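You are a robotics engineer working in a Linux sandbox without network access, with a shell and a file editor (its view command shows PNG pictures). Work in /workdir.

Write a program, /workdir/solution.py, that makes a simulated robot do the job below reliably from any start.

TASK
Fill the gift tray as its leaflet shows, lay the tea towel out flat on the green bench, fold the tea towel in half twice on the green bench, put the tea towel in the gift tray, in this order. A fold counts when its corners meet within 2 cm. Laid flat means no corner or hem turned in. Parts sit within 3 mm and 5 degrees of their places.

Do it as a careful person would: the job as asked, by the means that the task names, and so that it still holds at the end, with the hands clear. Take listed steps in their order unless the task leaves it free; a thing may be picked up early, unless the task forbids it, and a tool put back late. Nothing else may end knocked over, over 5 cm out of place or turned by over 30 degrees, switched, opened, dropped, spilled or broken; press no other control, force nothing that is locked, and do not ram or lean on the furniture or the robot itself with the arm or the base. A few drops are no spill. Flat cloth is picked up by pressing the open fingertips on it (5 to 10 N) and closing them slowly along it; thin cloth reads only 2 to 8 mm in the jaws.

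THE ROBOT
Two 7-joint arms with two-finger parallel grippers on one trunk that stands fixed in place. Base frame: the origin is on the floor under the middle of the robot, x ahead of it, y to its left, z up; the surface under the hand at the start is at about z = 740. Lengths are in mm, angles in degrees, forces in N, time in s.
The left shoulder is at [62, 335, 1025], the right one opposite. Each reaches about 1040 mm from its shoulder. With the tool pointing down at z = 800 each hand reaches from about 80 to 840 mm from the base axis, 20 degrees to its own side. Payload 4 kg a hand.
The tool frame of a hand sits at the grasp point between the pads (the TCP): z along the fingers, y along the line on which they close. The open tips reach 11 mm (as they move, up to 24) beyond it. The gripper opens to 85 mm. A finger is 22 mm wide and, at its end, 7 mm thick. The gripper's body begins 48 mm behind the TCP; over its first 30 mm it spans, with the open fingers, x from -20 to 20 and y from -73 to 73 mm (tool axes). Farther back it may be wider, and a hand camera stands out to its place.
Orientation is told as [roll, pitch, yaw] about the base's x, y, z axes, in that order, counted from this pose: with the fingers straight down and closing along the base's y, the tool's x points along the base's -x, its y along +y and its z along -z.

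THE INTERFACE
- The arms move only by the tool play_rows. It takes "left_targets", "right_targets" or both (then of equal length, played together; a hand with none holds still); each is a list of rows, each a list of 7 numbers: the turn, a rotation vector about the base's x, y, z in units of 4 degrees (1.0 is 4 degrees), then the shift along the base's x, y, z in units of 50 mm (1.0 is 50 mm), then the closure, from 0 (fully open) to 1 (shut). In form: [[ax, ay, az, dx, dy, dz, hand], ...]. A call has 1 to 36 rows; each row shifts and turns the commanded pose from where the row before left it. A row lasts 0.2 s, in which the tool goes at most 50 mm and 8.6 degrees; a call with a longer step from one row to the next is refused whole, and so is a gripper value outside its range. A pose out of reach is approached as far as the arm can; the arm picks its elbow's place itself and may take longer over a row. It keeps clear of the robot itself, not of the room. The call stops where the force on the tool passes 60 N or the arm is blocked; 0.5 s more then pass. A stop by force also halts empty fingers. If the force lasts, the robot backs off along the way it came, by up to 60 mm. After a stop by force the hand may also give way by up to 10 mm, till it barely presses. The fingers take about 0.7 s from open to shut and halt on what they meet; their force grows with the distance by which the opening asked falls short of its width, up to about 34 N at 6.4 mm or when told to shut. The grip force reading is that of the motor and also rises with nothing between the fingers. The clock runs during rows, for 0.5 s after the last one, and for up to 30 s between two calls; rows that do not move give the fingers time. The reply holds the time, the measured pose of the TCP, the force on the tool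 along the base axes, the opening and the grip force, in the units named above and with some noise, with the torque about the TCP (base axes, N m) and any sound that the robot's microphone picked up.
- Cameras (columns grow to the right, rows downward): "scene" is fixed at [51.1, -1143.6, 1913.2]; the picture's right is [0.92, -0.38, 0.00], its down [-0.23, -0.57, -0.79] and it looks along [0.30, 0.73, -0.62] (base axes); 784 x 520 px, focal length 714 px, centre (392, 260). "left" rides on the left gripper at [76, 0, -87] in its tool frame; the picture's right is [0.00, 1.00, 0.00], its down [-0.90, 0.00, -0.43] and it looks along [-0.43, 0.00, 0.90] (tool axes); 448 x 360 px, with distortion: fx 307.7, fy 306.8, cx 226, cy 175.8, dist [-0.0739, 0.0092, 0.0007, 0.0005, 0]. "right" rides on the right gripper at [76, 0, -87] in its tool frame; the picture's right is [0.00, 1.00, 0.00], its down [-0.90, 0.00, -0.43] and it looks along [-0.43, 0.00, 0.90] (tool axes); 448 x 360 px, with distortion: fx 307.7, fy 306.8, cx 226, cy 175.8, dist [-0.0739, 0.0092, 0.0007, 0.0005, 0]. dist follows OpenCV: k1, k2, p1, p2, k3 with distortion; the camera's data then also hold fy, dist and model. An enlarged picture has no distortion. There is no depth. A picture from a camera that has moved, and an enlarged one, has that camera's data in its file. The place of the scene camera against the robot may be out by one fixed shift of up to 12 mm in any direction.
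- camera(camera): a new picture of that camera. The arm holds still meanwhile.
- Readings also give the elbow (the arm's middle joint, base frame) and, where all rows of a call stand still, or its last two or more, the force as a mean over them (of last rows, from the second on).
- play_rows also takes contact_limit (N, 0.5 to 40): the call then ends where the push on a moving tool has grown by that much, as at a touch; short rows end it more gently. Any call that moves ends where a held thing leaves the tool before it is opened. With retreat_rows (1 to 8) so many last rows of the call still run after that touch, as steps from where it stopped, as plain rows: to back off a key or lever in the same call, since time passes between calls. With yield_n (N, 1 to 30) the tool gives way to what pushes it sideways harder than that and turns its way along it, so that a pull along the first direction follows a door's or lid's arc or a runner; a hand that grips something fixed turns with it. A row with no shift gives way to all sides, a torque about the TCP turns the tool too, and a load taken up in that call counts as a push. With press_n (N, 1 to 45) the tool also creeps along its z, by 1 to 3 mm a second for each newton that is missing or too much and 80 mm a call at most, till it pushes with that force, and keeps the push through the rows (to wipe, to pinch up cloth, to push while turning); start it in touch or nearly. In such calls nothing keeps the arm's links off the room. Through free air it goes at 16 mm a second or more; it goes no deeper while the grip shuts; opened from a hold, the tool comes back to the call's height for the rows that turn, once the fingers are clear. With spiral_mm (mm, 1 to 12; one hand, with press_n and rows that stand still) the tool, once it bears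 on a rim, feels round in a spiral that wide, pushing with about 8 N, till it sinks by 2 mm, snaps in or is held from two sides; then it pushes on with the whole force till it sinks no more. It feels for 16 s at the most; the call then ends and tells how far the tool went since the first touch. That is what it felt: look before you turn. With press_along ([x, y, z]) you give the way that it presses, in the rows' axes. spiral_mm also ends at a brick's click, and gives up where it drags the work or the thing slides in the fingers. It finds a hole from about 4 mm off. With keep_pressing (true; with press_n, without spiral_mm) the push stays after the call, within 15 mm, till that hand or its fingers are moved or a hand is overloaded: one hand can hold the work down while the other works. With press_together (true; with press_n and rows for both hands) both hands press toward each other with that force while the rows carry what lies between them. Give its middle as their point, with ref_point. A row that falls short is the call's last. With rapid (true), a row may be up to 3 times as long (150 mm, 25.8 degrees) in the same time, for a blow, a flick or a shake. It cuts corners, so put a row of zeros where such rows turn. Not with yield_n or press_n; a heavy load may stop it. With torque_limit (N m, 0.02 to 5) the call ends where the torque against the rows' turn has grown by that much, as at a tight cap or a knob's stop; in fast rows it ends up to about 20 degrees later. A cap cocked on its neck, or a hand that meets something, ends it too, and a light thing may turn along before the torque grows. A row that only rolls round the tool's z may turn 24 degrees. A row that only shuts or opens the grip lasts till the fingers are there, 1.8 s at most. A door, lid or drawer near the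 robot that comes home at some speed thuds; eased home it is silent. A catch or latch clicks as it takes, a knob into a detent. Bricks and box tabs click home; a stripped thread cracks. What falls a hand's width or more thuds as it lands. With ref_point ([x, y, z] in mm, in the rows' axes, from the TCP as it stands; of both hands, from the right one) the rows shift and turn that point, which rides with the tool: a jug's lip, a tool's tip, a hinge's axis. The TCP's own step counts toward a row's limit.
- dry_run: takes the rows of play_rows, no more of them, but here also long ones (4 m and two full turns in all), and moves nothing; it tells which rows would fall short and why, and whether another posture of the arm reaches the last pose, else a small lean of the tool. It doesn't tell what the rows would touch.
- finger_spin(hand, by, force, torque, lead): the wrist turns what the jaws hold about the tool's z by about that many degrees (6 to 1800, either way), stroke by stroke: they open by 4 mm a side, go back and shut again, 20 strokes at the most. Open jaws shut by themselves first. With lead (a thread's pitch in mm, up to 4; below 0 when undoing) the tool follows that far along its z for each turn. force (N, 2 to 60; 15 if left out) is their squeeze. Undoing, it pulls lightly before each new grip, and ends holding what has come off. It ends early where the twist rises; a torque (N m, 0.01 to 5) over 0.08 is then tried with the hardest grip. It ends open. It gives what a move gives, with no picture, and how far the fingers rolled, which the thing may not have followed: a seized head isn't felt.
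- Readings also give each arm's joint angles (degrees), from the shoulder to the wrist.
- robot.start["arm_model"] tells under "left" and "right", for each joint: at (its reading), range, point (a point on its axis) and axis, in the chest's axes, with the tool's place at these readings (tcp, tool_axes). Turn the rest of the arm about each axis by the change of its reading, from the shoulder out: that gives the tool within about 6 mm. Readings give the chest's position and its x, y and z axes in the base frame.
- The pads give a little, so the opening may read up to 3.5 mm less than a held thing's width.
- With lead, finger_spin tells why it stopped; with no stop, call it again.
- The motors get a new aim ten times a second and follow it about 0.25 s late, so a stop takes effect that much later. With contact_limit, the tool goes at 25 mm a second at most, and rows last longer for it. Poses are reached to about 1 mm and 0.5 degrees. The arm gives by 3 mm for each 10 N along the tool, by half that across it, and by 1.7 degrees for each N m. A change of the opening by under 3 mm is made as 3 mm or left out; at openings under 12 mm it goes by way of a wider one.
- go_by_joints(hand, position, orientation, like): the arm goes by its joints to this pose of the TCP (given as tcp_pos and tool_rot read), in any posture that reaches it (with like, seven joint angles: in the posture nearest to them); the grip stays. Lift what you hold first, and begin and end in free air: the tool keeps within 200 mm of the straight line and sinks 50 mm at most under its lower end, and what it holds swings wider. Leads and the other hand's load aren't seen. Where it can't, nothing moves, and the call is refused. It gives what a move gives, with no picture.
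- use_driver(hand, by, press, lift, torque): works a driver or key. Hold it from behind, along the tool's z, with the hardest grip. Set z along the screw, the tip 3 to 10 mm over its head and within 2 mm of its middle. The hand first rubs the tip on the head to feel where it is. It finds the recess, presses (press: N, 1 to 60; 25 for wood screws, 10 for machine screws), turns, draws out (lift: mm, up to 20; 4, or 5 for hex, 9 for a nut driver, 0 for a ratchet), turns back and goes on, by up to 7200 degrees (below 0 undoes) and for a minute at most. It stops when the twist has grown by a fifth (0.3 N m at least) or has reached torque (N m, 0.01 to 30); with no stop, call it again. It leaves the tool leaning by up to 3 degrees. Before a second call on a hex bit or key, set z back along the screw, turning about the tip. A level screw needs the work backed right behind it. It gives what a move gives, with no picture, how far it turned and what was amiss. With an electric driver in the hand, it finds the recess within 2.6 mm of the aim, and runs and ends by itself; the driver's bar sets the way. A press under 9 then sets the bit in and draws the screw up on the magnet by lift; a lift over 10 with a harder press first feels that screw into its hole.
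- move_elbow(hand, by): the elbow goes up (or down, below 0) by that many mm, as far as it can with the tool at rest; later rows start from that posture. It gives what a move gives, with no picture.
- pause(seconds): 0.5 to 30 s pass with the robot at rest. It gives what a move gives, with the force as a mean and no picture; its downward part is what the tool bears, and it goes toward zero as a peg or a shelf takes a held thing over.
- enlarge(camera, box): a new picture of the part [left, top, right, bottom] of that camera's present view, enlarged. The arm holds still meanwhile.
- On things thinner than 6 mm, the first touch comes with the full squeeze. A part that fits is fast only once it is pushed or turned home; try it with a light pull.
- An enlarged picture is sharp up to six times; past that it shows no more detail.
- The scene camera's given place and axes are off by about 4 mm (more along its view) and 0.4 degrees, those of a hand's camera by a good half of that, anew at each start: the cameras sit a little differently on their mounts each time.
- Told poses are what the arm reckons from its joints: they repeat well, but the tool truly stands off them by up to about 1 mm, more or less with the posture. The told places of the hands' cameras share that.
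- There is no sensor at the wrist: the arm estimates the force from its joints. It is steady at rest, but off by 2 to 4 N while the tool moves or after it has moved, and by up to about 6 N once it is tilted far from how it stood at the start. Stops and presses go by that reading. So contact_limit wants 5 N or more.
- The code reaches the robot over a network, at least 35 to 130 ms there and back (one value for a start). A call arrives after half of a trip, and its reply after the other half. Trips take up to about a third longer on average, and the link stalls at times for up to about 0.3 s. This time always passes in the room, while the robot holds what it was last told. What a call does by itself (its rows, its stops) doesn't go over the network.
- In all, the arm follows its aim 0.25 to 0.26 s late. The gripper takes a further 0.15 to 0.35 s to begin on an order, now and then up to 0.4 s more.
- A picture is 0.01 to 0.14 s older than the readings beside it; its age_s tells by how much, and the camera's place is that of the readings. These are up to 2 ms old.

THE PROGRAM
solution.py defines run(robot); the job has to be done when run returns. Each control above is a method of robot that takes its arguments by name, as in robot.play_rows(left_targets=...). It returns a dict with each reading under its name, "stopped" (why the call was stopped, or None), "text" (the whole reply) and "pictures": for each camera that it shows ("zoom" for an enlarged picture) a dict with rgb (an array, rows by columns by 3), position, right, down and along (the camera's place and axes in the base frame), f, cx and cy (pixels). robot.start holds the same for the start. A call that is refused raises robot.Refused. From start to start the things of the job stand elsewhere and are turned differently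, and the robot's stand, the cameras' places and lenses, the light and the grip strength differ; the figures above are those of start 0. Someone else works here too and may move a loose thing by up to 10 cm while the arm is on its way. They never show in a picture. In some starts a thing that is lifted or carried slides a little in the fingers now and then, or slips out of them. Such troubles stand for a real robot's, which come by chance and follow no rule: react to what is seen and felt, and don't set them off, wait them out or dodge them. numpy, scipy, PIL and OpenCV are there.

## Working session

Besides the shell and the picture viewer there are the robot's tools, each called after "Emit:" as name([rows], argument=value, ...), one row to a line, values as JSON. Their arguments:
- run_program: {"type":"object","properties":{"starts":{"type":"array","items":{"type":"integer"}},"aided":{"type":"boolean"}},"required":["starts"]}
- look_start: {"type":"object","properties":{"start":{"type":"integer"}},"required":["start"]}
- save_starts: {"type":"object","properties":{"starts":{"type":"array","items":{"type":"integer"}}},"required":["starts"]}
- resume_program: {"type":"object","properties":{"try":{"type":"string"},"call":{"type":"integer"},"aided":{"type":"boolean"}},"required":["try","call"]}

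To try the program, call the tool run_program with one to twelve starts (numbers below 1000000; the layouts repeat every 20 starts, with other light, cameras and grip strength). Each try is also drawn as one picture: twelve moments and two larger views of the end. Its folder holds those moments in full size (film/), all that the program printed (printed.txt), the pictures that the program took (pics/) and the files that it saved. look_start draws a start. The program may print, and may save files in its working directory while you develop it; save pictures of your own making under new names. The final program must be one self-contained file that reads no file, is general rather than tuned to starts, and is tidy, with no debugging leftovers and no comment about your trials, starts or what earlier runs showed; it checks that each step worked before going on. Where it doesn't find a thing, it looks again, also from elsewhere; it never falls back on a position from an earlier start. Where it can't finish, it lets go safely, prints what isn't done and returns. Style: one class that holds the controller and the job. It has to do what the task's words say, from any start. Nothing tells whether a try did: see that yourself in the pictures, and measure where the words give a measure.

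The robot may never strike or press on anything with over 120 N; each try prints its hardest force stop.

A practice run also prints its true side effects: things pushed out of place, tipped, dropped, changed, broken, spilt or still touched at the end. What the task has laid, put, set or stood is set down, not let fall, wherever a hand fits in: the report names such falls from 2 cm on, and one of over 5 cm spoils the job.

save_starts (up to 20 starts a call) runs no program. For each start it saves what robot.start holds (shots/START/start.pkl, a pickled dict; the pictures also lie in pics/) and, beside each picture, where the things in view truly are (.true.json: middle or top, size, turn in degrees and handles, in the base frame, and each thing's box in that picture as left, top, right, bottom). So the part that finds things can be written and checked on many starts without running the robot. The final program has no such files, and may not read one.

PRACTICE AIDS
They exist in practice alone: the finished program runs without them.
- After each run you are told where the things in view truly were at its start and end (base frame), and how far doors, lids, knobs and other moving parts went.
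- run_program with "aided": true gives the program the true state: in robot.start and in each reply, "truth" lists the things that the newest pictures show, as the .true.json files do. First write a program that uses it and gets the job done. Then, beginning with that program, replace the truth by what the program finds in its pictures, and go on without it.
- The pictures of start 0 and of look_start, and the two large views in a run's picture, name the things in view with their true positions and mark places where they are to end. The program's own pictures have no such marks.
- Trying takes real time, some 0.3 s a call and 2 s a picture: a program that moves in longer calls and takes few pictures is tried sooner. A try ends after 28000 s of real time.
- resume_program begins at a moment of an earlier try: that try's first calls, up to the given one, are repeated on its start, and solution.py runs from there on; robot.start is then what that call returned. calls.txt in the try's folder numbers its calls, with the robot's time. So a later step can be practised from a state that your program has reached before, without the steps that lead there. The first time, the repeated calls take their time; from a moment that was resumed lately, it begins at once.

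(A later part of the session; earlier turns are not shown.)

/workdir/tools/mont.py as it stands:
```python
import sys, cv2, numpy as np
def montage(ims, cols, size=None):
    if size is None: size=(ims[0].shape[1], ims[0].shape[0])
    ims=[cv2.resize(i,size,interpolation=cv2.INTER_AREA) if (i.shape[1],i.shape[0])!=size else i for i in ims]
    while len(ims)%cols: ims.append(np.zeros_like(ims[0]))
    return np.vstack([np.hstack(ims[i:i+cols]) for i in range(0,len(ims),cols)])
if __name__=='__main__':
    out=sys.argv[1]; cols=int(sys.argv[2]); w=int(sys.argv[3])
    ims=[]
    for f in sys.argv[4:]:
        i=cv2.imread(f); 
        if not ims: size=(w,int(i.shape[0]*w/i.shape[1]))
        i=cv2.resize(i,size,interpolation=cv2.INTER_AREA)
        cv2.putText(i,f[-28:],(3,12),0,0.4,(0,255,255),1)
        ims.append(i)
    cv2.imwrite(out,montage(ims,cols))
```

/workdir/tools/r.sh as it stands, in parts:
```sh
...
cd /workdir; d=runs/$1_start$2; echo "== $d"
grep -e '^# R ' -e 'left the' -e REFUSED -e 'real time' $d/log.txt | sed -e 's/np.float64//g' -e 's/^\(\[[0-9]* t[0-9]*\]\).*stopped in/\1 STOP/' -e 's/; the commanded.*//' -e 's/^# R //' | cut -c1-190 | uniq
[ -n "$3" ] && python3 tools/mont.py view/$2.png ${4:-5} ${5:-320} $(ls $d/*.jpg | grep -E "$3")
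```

View /workdir/view/a.png

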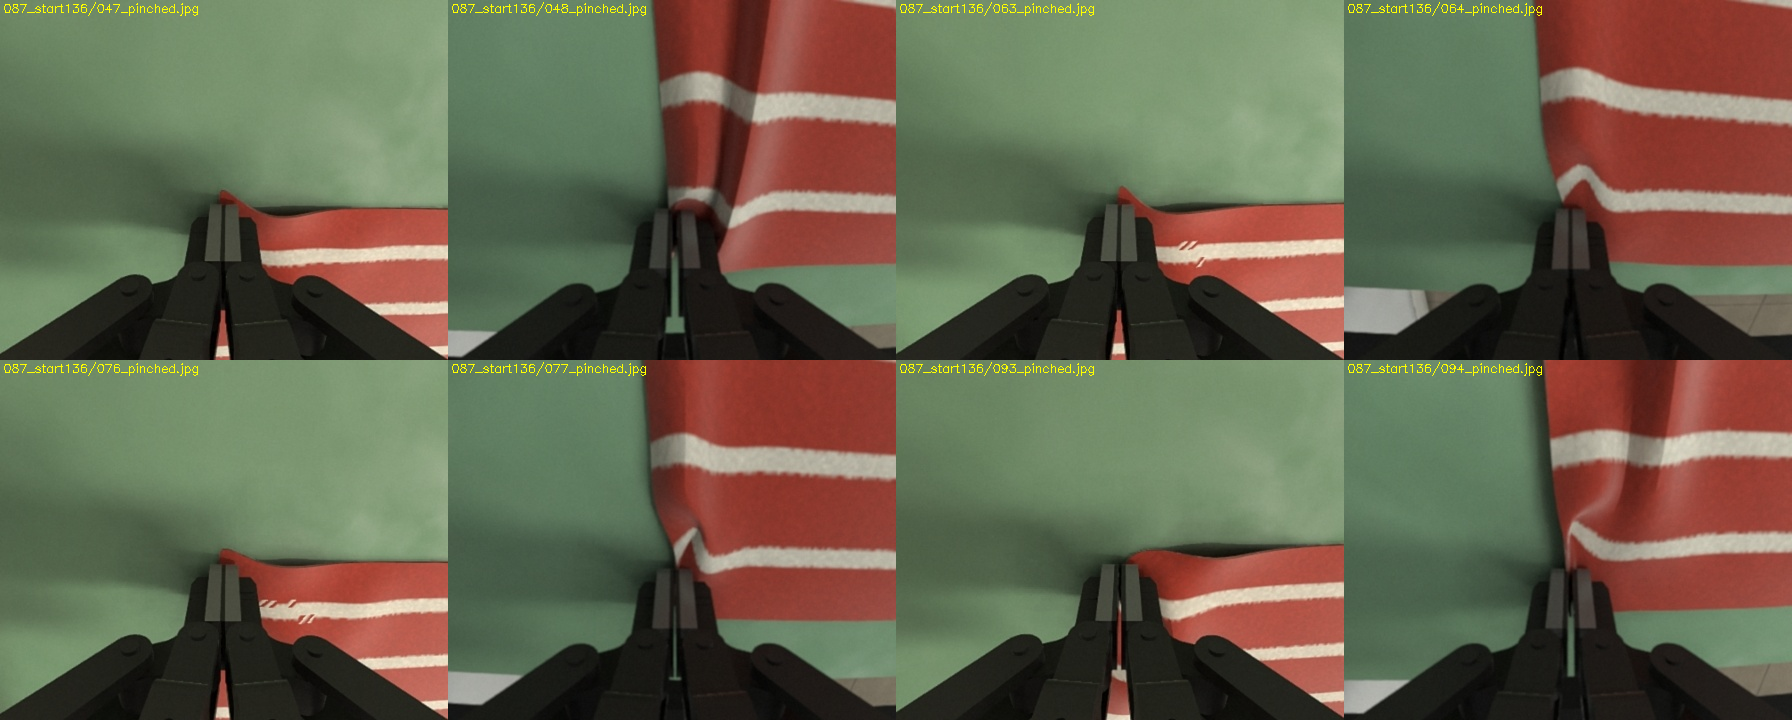

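```bash
cd /workdir; f=""; for s in 139 140 147 151; do d=runs/087_start$s; f="$f $(ls $d/*_down.jpg | head -2) $(ls $d/*_free.jpg | head -2) $(ls $d/*_half.jpg | head -2)"; done; python3 tools/mont.py view/a.png 6 330 $f
```

```text
(no output)
```

View /workdir/view/a.png

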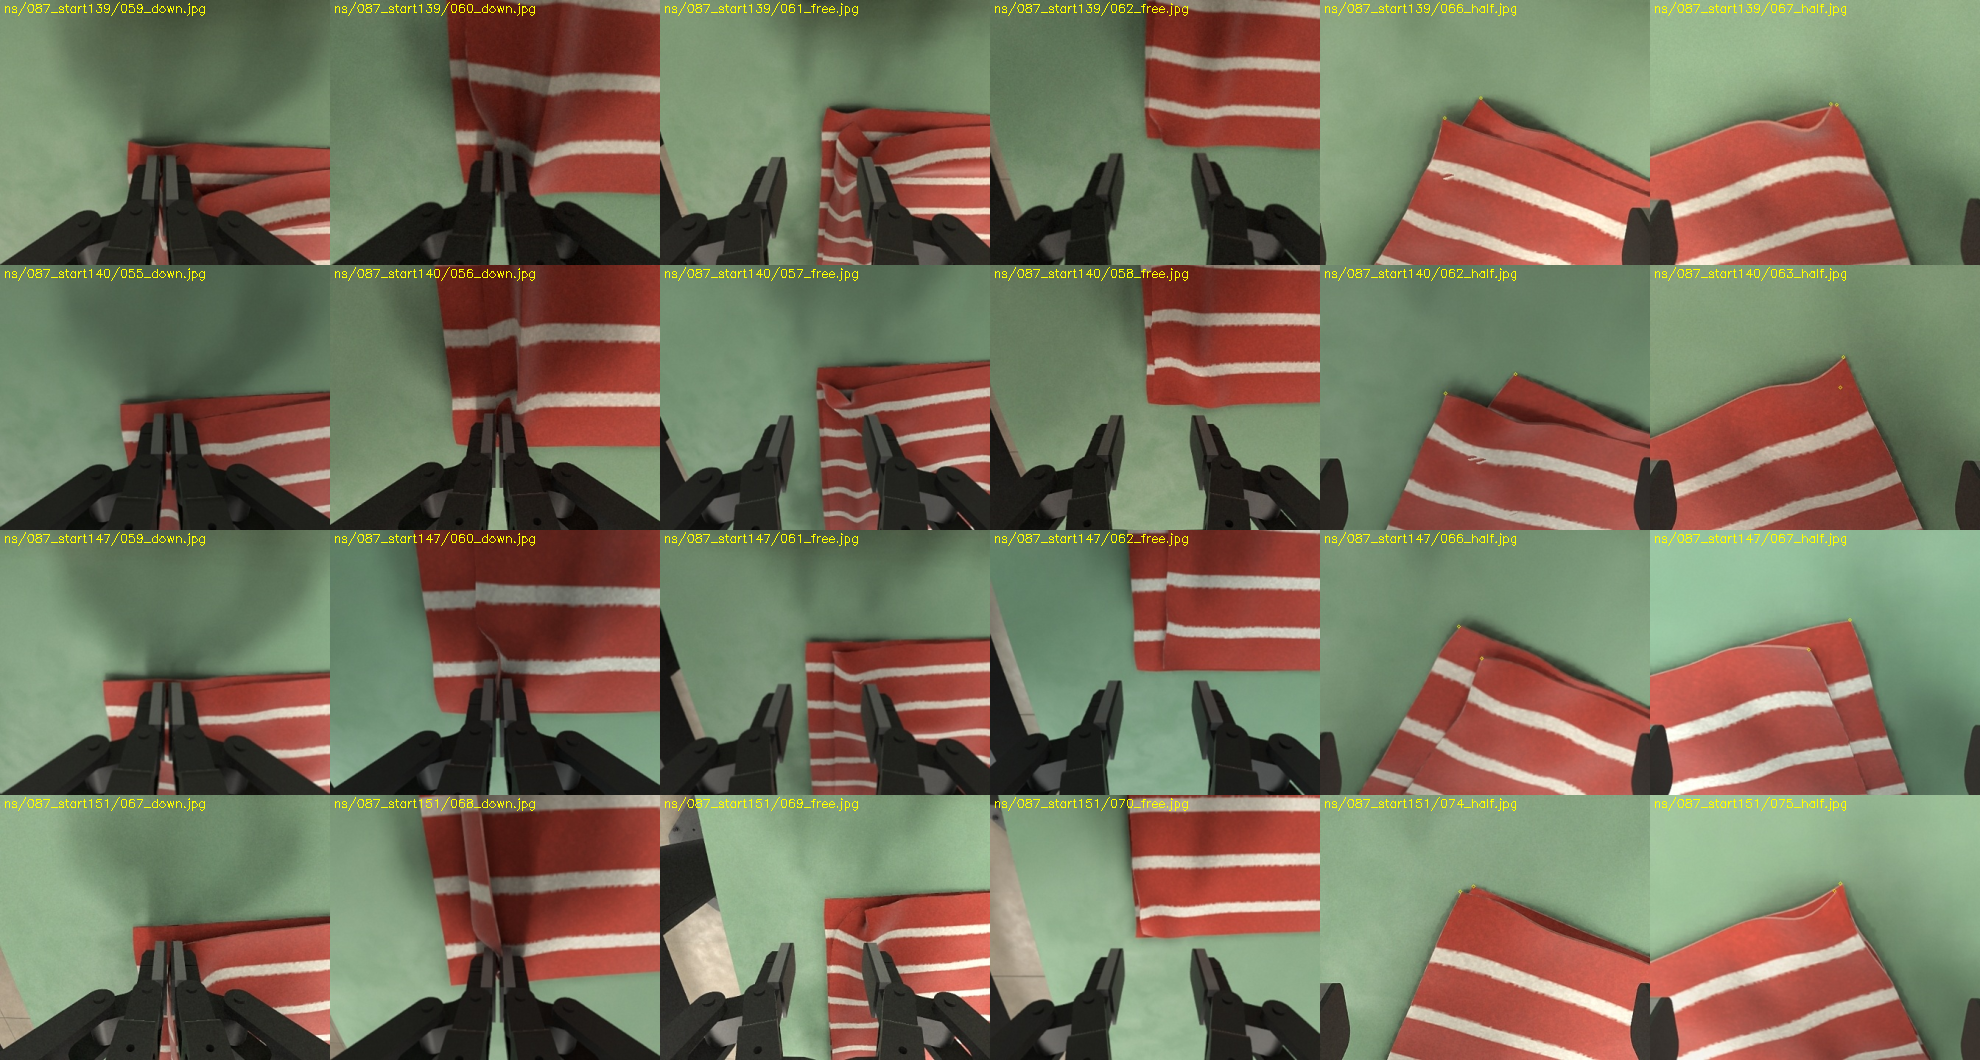

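```bash
cd /workdir; for s in 137 138 139 140 141 142 147 149 151; do echo == $s; awk '/R STATE.*folds 0/{p=1} p&&/^# (corner|R pinched|R down|R stretched)/{print} /R down/{p=0}' runs/087_start$s/log.txt | sed -e 's/true minus seen//' -e 's/, \[-\?[0-9.]*, -\?[0-9.]*, -\?[0-9.]*\]\]$//' -e 's/open.*//' | cut -c1-170 | head -9; done
```

```text
== 137
# corner [595.3 122.3] [601.2 124.9]  [[-0.0, 0.0, 1.0]
# corner [308.9  84.9] [308.8  87.6]  [[2.0, 0.0, 2.0]
# R pinched 311 [2.0, 2.4] [[591, 103, 741], [327, 73, 742]] TRUE [[335,-318,742],[621,-289,753],[603,105,749],[325,73,740]] 
# R stretched 265 315 [] [] TRUE [[385,-196,790],[403,84,795],[390,115,1208],[389,-164,1199]] 
# corner [396. 115.] [366.  91.]  [[4.0, -2.0, 1.0]
# corner [ 396. -175.] [ 379. -202.]  [[1.0, 0.0, 3.0]
# corner [366.  91.] [363.7  88.7]  [[5.0, 0.0, 1.0]
# corner [ 379. -202.] [ 361.3 -205.1]  [[-1.0, 2.0, 4.0]
# R down mates [364.  89.] [ 361. -205.] 329 [2.0, 2.4] [[383, 75, 747], [381, -191, 747]] TRUE [[345,-205,750],[361,86,741],[384,86,756],[381,-193,746]] 
== 138
# corner [617.8  83.6] [624.9  87.1]  [[0.0, -2.0, 1.0]
# corner [329.5  89.8] [330.9  89.4]  [[0.0, -6.0, 1.0]
# R pinched 306 [1.5, 1.9] [[612, 68, 742], [347, 73, 743]] TRUE [[624,69,758],[346,74,741],[297,-312,741],[591,-335,746]] 
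# R stretched 265 310 [] [] TRUE [[390,115,1217],[389,-165,1198],[379,-201,796],[392,85,781]] 
# corner [380. 115.] [363.  92.]  [[0.0, -1.0, 1.0]
# corner [ 380. -175.] [ 379. -203.]  [[0.0, -1.0, 4.0]
# corner [363.  92.] [362.7  91.8]  [[0.0, -1.0, 1.0]
# corner [ 379. -203.] [ 379.3 -204. ]  [[-0.0, 0.0, 4.0]
# R down mates [363.  92.] [ 379. -204.] 324 [1.5, 1.9] [[384, 77, 746], [398, -188, 747]] TRUE [[383,89,763],[398,-191,746],[374,-208,746],[364,89,741]] 
== 139
# corner [594.3  79.3] [606.1  81.1]  [[1.0, -3.0, 1.0]
# corner [308.   61.9] [312.1  62.7]  [[2.0, -2.0, 1.0]
# R pinched 299 [2.0, 2.0] [[595, 59, 741], [329, 47, 742]] TRUE [[316,-336,741],[600,-331,754],[608,59,741],[324,47,740]] 
# R stretched 266 303 [] [] TRUE [[390,-200,797],[407,80,807],[389,89,1184],[390,-187,1200]] 
# corner [375.  97.] [372.  89.]  [[6.0, 1.0, 1.0]
# corner [ 375. -193.] [ 376. -203.]  [[2.0, 1.0, 5.0]
# corner [372.  89.] [372.7  88.9]  [[5.0, 1.0, 1.0]
# corner [ 376. -203.] [ 376.3 -203.1]  [[2.0, 1.0, 5.0]
# R down mates [373.  89.] [ 376. -203.] 317 [2.0, 2.0] [[393, 76, 747], [396, -189, 747]] TRUE [[374,-206,744],[374,90,741],[403,82,742],[396,-195,746]] 
== 140
# corner [635.   75.3] [642.  78.]  [[2.0, 0.0, 8.0]
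# corner [352.8  90.7] [355.1  90.3]  [[2.0, -2.0, 3.0]
# R pinched 253 [2.7, 1.9] [[628, 59, 741], [369, 72, 741]] TRUE [[322,-326,741],[617,-334,741],[636,59,752],[356,73,741]] 
# R stretched 258 257 [] [] TRUE [[375,-179,797],[399,109,806],[390,106,1210],[389,-173,1199]] 
# corner [380. 115.] [389. 125.]  [[3.0, -1.0, 1.0]
# corner [ 380. -175.] [ 378. -171.]  [[0.0, 2.0, 1.0]
# corner [389. 125.] [390.  125.2]  [[2.0, -1.0, 1.0]
# corner [ 378. -171.] [ 377.3 -169.5]  [[1.0, 0.0, 1.0]
# R down mates [390. 125.] [ 377. -169.] 271 [2.3, 1.9] [[410, 107, 747], [398, -152, 747]] TRUE [[369,-168,741],[382,121,742],[410,114,757],[396,-166,745]] 
== 141
# corner [622.4  82. ] [622.8  82. ]  [[0.0, -1.0, 9.0]
# corner [331.4  72.9] [331.4  71.2]  [[1.0, -2.0, 3.0]
# R pinched 246 [2.5, 2.1] [[610, 61, 741], [347, 53, 742]] TRUE [[326,-338,741],[622,-337,741],[618,62,758],[341,53,740]] 
# R stretched 262 250 [] [] TRUE [[379,-180,794],[398,108,802],[390,110,1217],[389,-169,1199]] 
# corner [394. 115.] [395. 113.]  [[1.0, -1.0, 4.0]
# corner [ 394. -175.] [ 395. -183.]  [[0.0, 0.0, 1.0]
# corner [395. 113.] [395. 113.]  [[2.0, -1.0, 4.0]
# corner [ 395. -183.] [ 395. -183.]  [[0.0, 0.0, 1.0]
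# R down mates [395. 113.] [ 395. -183.] 264 [2.1, 2.1] [[415, 96, 747], [415, -166, 747]] TRUE [[391,-184,741],[402,112,744],[416,105,764],[414,-174,746]] 
== 142
# corner [591.7  93.4] [599.6  92.6]  [[-1.0, -2.0, 10.0]
# corner [305.1  81.6] [305.8  81.1]  [[-2.0, -0.0, 3.0]
# R pinched 415 [4.9, 2.9] [[587, 72, 742], [323, 65, 741]] TRUE [[314,64,755],[587,73,754],[618,-333,741],[327,-343,741]] 
# R stretched 264 419 [] [] TRUE [[390,-168,1214],[390,102,1212],[420,112,792],[373,-160,800]] 
# corner [363. 115.] [351. 110.]  [[1.0, -1.0, 6.0]
# corner [ 363. -175.] [ 365. -186.]  [[10.0, 15.0, 16.0]
# corner [351. 110.] [351.1 109.3]  [[1.0, -0.0, 6.0]
# corner [ 365. -186.] [ 367.1 -187. ]  [[8.0, 16.0, 16.0]
# R down mates [351. 109.] [ 367. -187.] 433 [2.0, 2.3] [[373, 93, 748], [385, -170, 747]] TRUE [[386,-176,762],[373,94,760],[350,110,748],[374,-173,751]] 
== 147
# corner [590.   75.6] [594.9  78.9]  [[1.0, -1.0, 6.0]
# corner [305.9  61.3] [303.6  62.1]  [[4.0, -4.0, 13.0]
# R pinched 290 [1.6, 1.6] [[583, 58, 741], [319, 45, 741]] TRUE [[315,-360,741],[609,-344,741],[588,58,757],[315,45,759]] 
# R stretched 265 294 [] [] TRUE [[354,-219,784],[384,70,784],[390,72,1216],[390,-200,1218]] 
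# corner [379.  81.] [364.  75.]  [[-1.0, 0.0, 4.0]
# corner [ 379. -209.] [ 359. -220.]  [[1.0, 1.0, 1.0]
# corner [364.  75.] [363.1  74.3]  [[-0.0, -0.0, 4.0]
# corner [ 359. -220.] [ 352.6 -220.8]  [[0.0, -0.0, 1.0]
# R down mates [363.  74.] [ 353. -221.] 308 [1.6, 1.6] [[383, 58, 747], [373, -206, 747]] TRUE [[337,-223,741],[346,67,744],[383,61,763],[373,-210,765]] 
== 149
# corner [544.   84.5] [546.5  90.6]  [[-0.0, -2.0, 2.0]
# corner [252.6  68.9] [251.9  73.4]  [[2.0, -1.0, 1.0]
# R pinched 363 [2.0, 2.5] [[534, 70, 741], [269, 58, 743]] TRUE [[254,-335,741],[546,-326,749],[533,70,743],[269,58,740]] 
# R stretched 265 367 [] [] TRUE [[351,-210,805],[402,61,773],[390,103,1202],[389,-164,1198]] 
# corner [329. 115.] [300.  60.]  [[4.0, -4.0, 1.0]
# corner [ 329. -175.] [ 326. -232.]  [[5.0, -1.0, 1.0]
# corner [300.  60.] [297.1  49.3]  [[7.0, 1.0, 1.0]
# corner [ 326. -232.] [ 314.4 -243.8]  [[1.0, 3.0, 1.0]
# corner [ 506.8 -253.2] [ 506.8 -254. ]  [[-181.0, 17.0, 3.0]
== 151
# corner [627.6  98.2] [627.6  97.2]  [[0.0, -0.0, 1.0]
# corner [336.7  98.5] [333.7  99.5]  [[3.0, -11.0, 1.0]
# R pinched 351 [2.1, 2.1] [[614, 77, 741], [350, 82, 742]] TRUE [[619,78,741],[338,82,741],[310,-314,745],[605,-324,741]] 
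# R stretched 262 355 [] [] TRUE [[389,90,1193],[390,-189,1199],[393,-221,800],[391,72,784]] 
# corner [396. 101.] [372.  69.]  [[-1.0, -3.0, 1.0]
# corner [ 396. -189.] [ 390. -228.]  [[3.0, 0.0, 4.0]
# corner [372.  69.] [370.6  66.6]  [[0.0, -1.0, 1.0]
# corner [ 390. -228.] [ 391.4 -228.7]  [[1.0, 1.0, 4.0]
# R down mates [371.  67.] [ 391. -229.] 369 [2.1, 2.1] [[392, 51, 750], [410, -211, 748]] TRUE [[395,57,742],[410,-225,747],[380,-231,747],[371,66,741]] 
```

```bash
cd /workdir; f=""; for s in 137 139 141 147 149 151; do d=runs/087_start$s; q=$(ls $d/*_quarter.jpg | head -1); n=$(basename $q | cut -c1-3); pre=$(ls $d/*.jpg | awk -F/ -v n=$n 'substr($3,1,3)<n'); f="$f $(echo "$pre" | grep _pinched | tail -1) $(echo "$pre" | grep _down | tail -1) $(echo "$pre" | grep _free | tail -1) $(echo "$pre" | grep _ironed | tail -1) $q"; done; python3 tools/mont.py view/a.png 5 380 $f
```

```text
(no output)
```

View /workdir/view/a.png

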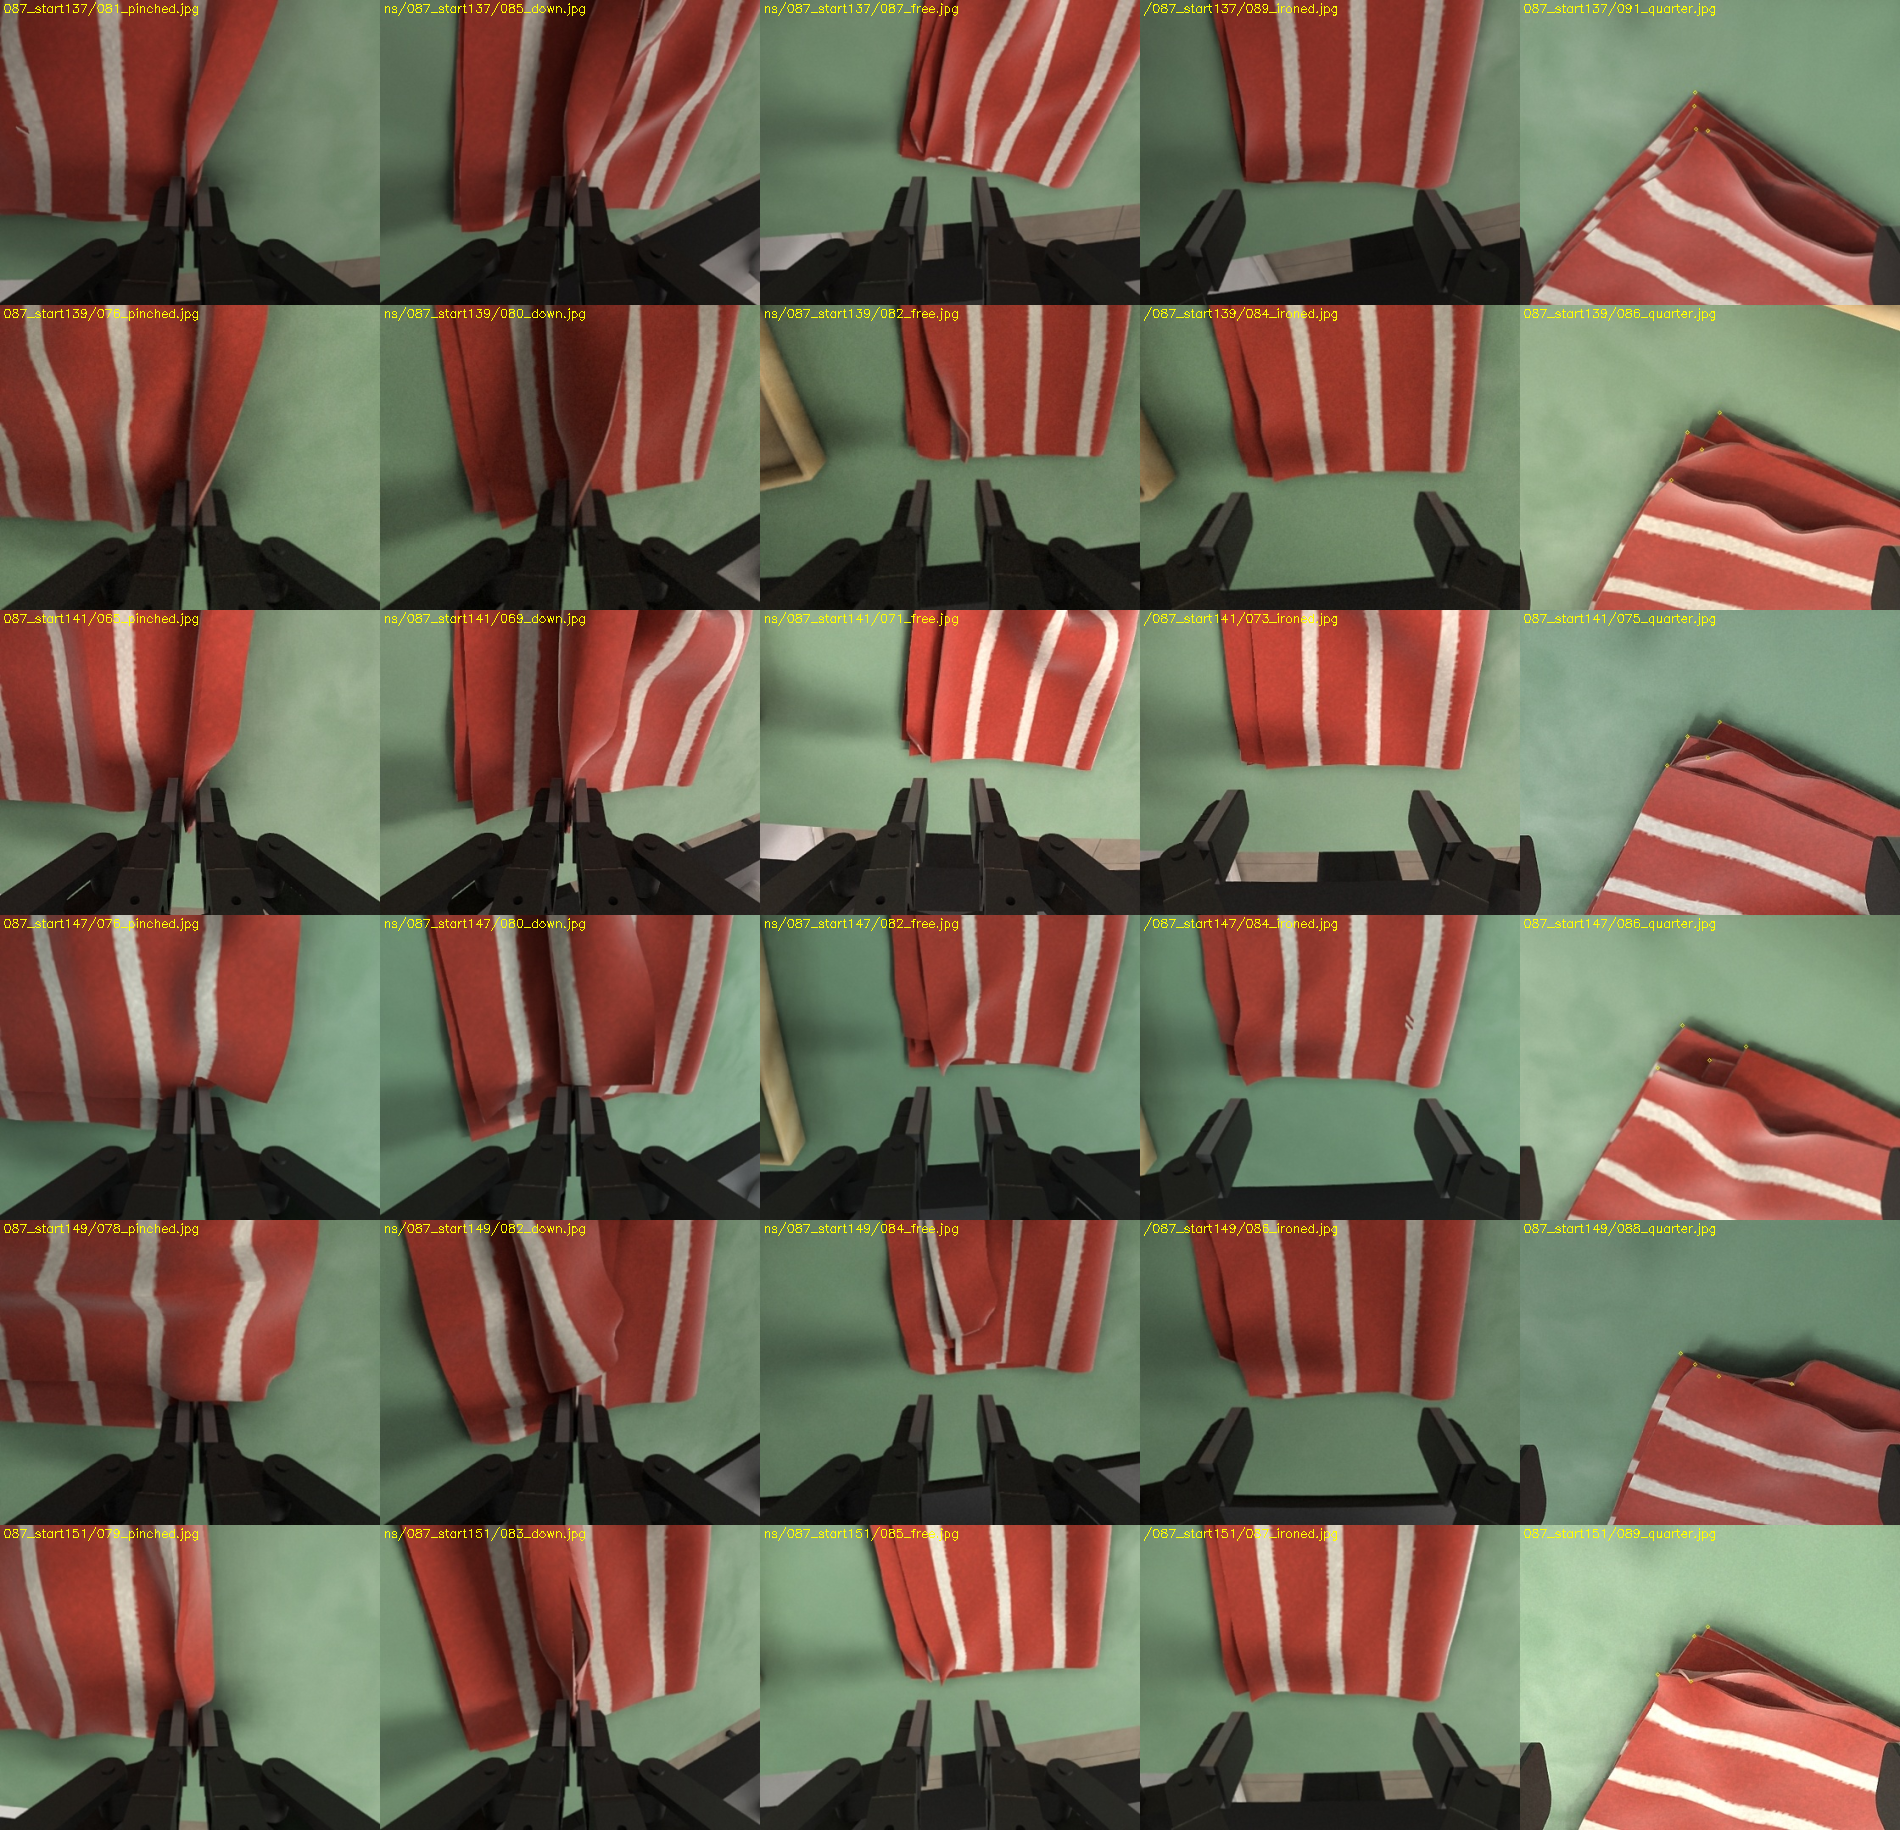

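```bash
cd /workdir; f=""; for s in 137 139 147 149 151; do d=runs/087_start$s; f="$f $(ls $d/*_pinched.jpg | tail -1) $(ls $d/*_packet.jpg | tail -1) $(ls $d/*_down.jpg | tail -1) $(ls $d/*_free.jpg | tail -1)"; grep "R behind\|R in tray\|R END" $d/log.txt | cut -c1-150; done; python3 tools/mont.py view/a.png 4 400 $f
```

```text
# R behind 0 323 TRUE [[418,67,807],[433,70,793],[432,74,791],[416,66,801]] open 0.19 top 818 d [21,20,6,5,22,19]
# R in tray 1.0 0.99 [[-63.0, -76.0], [-87.0, 93.0], [65.0, 120.0], [80.0, -85.0]]
# R END TRUE [[411,509,751],[512,426,751],[444,516,748],[409,512,747]] open 0.23 top 775 d [131,35,5,113,34,134]
# R behind 33 525 TRUE [[441,84,801],[444,103,787],[443,94,793],[430,96,805]] open 0.21 top 825 d [24,18,17,11,13,24]
# R in tray 0.996 1.03 [[88.0, 56.0], [97.0, -106.0], [-52.0, -145.0], [-77.0, 81.0]]
# R END TRUE [[414,326,747],[441,351,745],[429,341,745],[413,345,755]] open 0.24 top 777 d [37,19,21,16,21,30]
# R behind 0 505 TRUE [[424,72,796],[419,72,785],[435,75,820],[438,83,822]] open 0.19 top 825 d [12,9,32,39,27,43]
# R in tray 0.992 1.09 [[-76.0, -85.0], [-111.0, 120.0], [42.0, 133.0], [65.0, -97.0]]
# R END TRUE [[350,411,749],[369,412,745],[369,426,759],[365,428,761]] open 0.24 top 793 d [19,5,26,20,26,23]
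# R behind 29 427 TRUE [[371,48,803],[371,47,790],[376,46,814],[392,55,804]] open 0.2 top 820 d [13,21,22,25,12,26]
# R in tray 1.0 1.17 [[-76.0, -83.0], [-92.0, 131.0], [64.0, 130.0], [73.0, -93.0]]
# R END TRUE [[334,454,749],[355,446,745],[353,461,757],[369,465,767]] open 0.26 top 778 d [23,19,41,19,22,32]
# R behind 0 330 TRUE [[454,72,797],[451,74,804],[450,61,799],[455,73,786]] open 0.2 top 827 d [8,18,11,14,12,18]
# R in tray 1.0 1.05 [[-69.0, -76.0], [-91.0, 113.0], [59.0, 133.0], [78.0, -94.0]]
# R END TRUE [[468,417,745],[462,420,752],[448,405,747],[473,423,746]] open 0.25 top 774 d [10,31,8,21,23,13]
```

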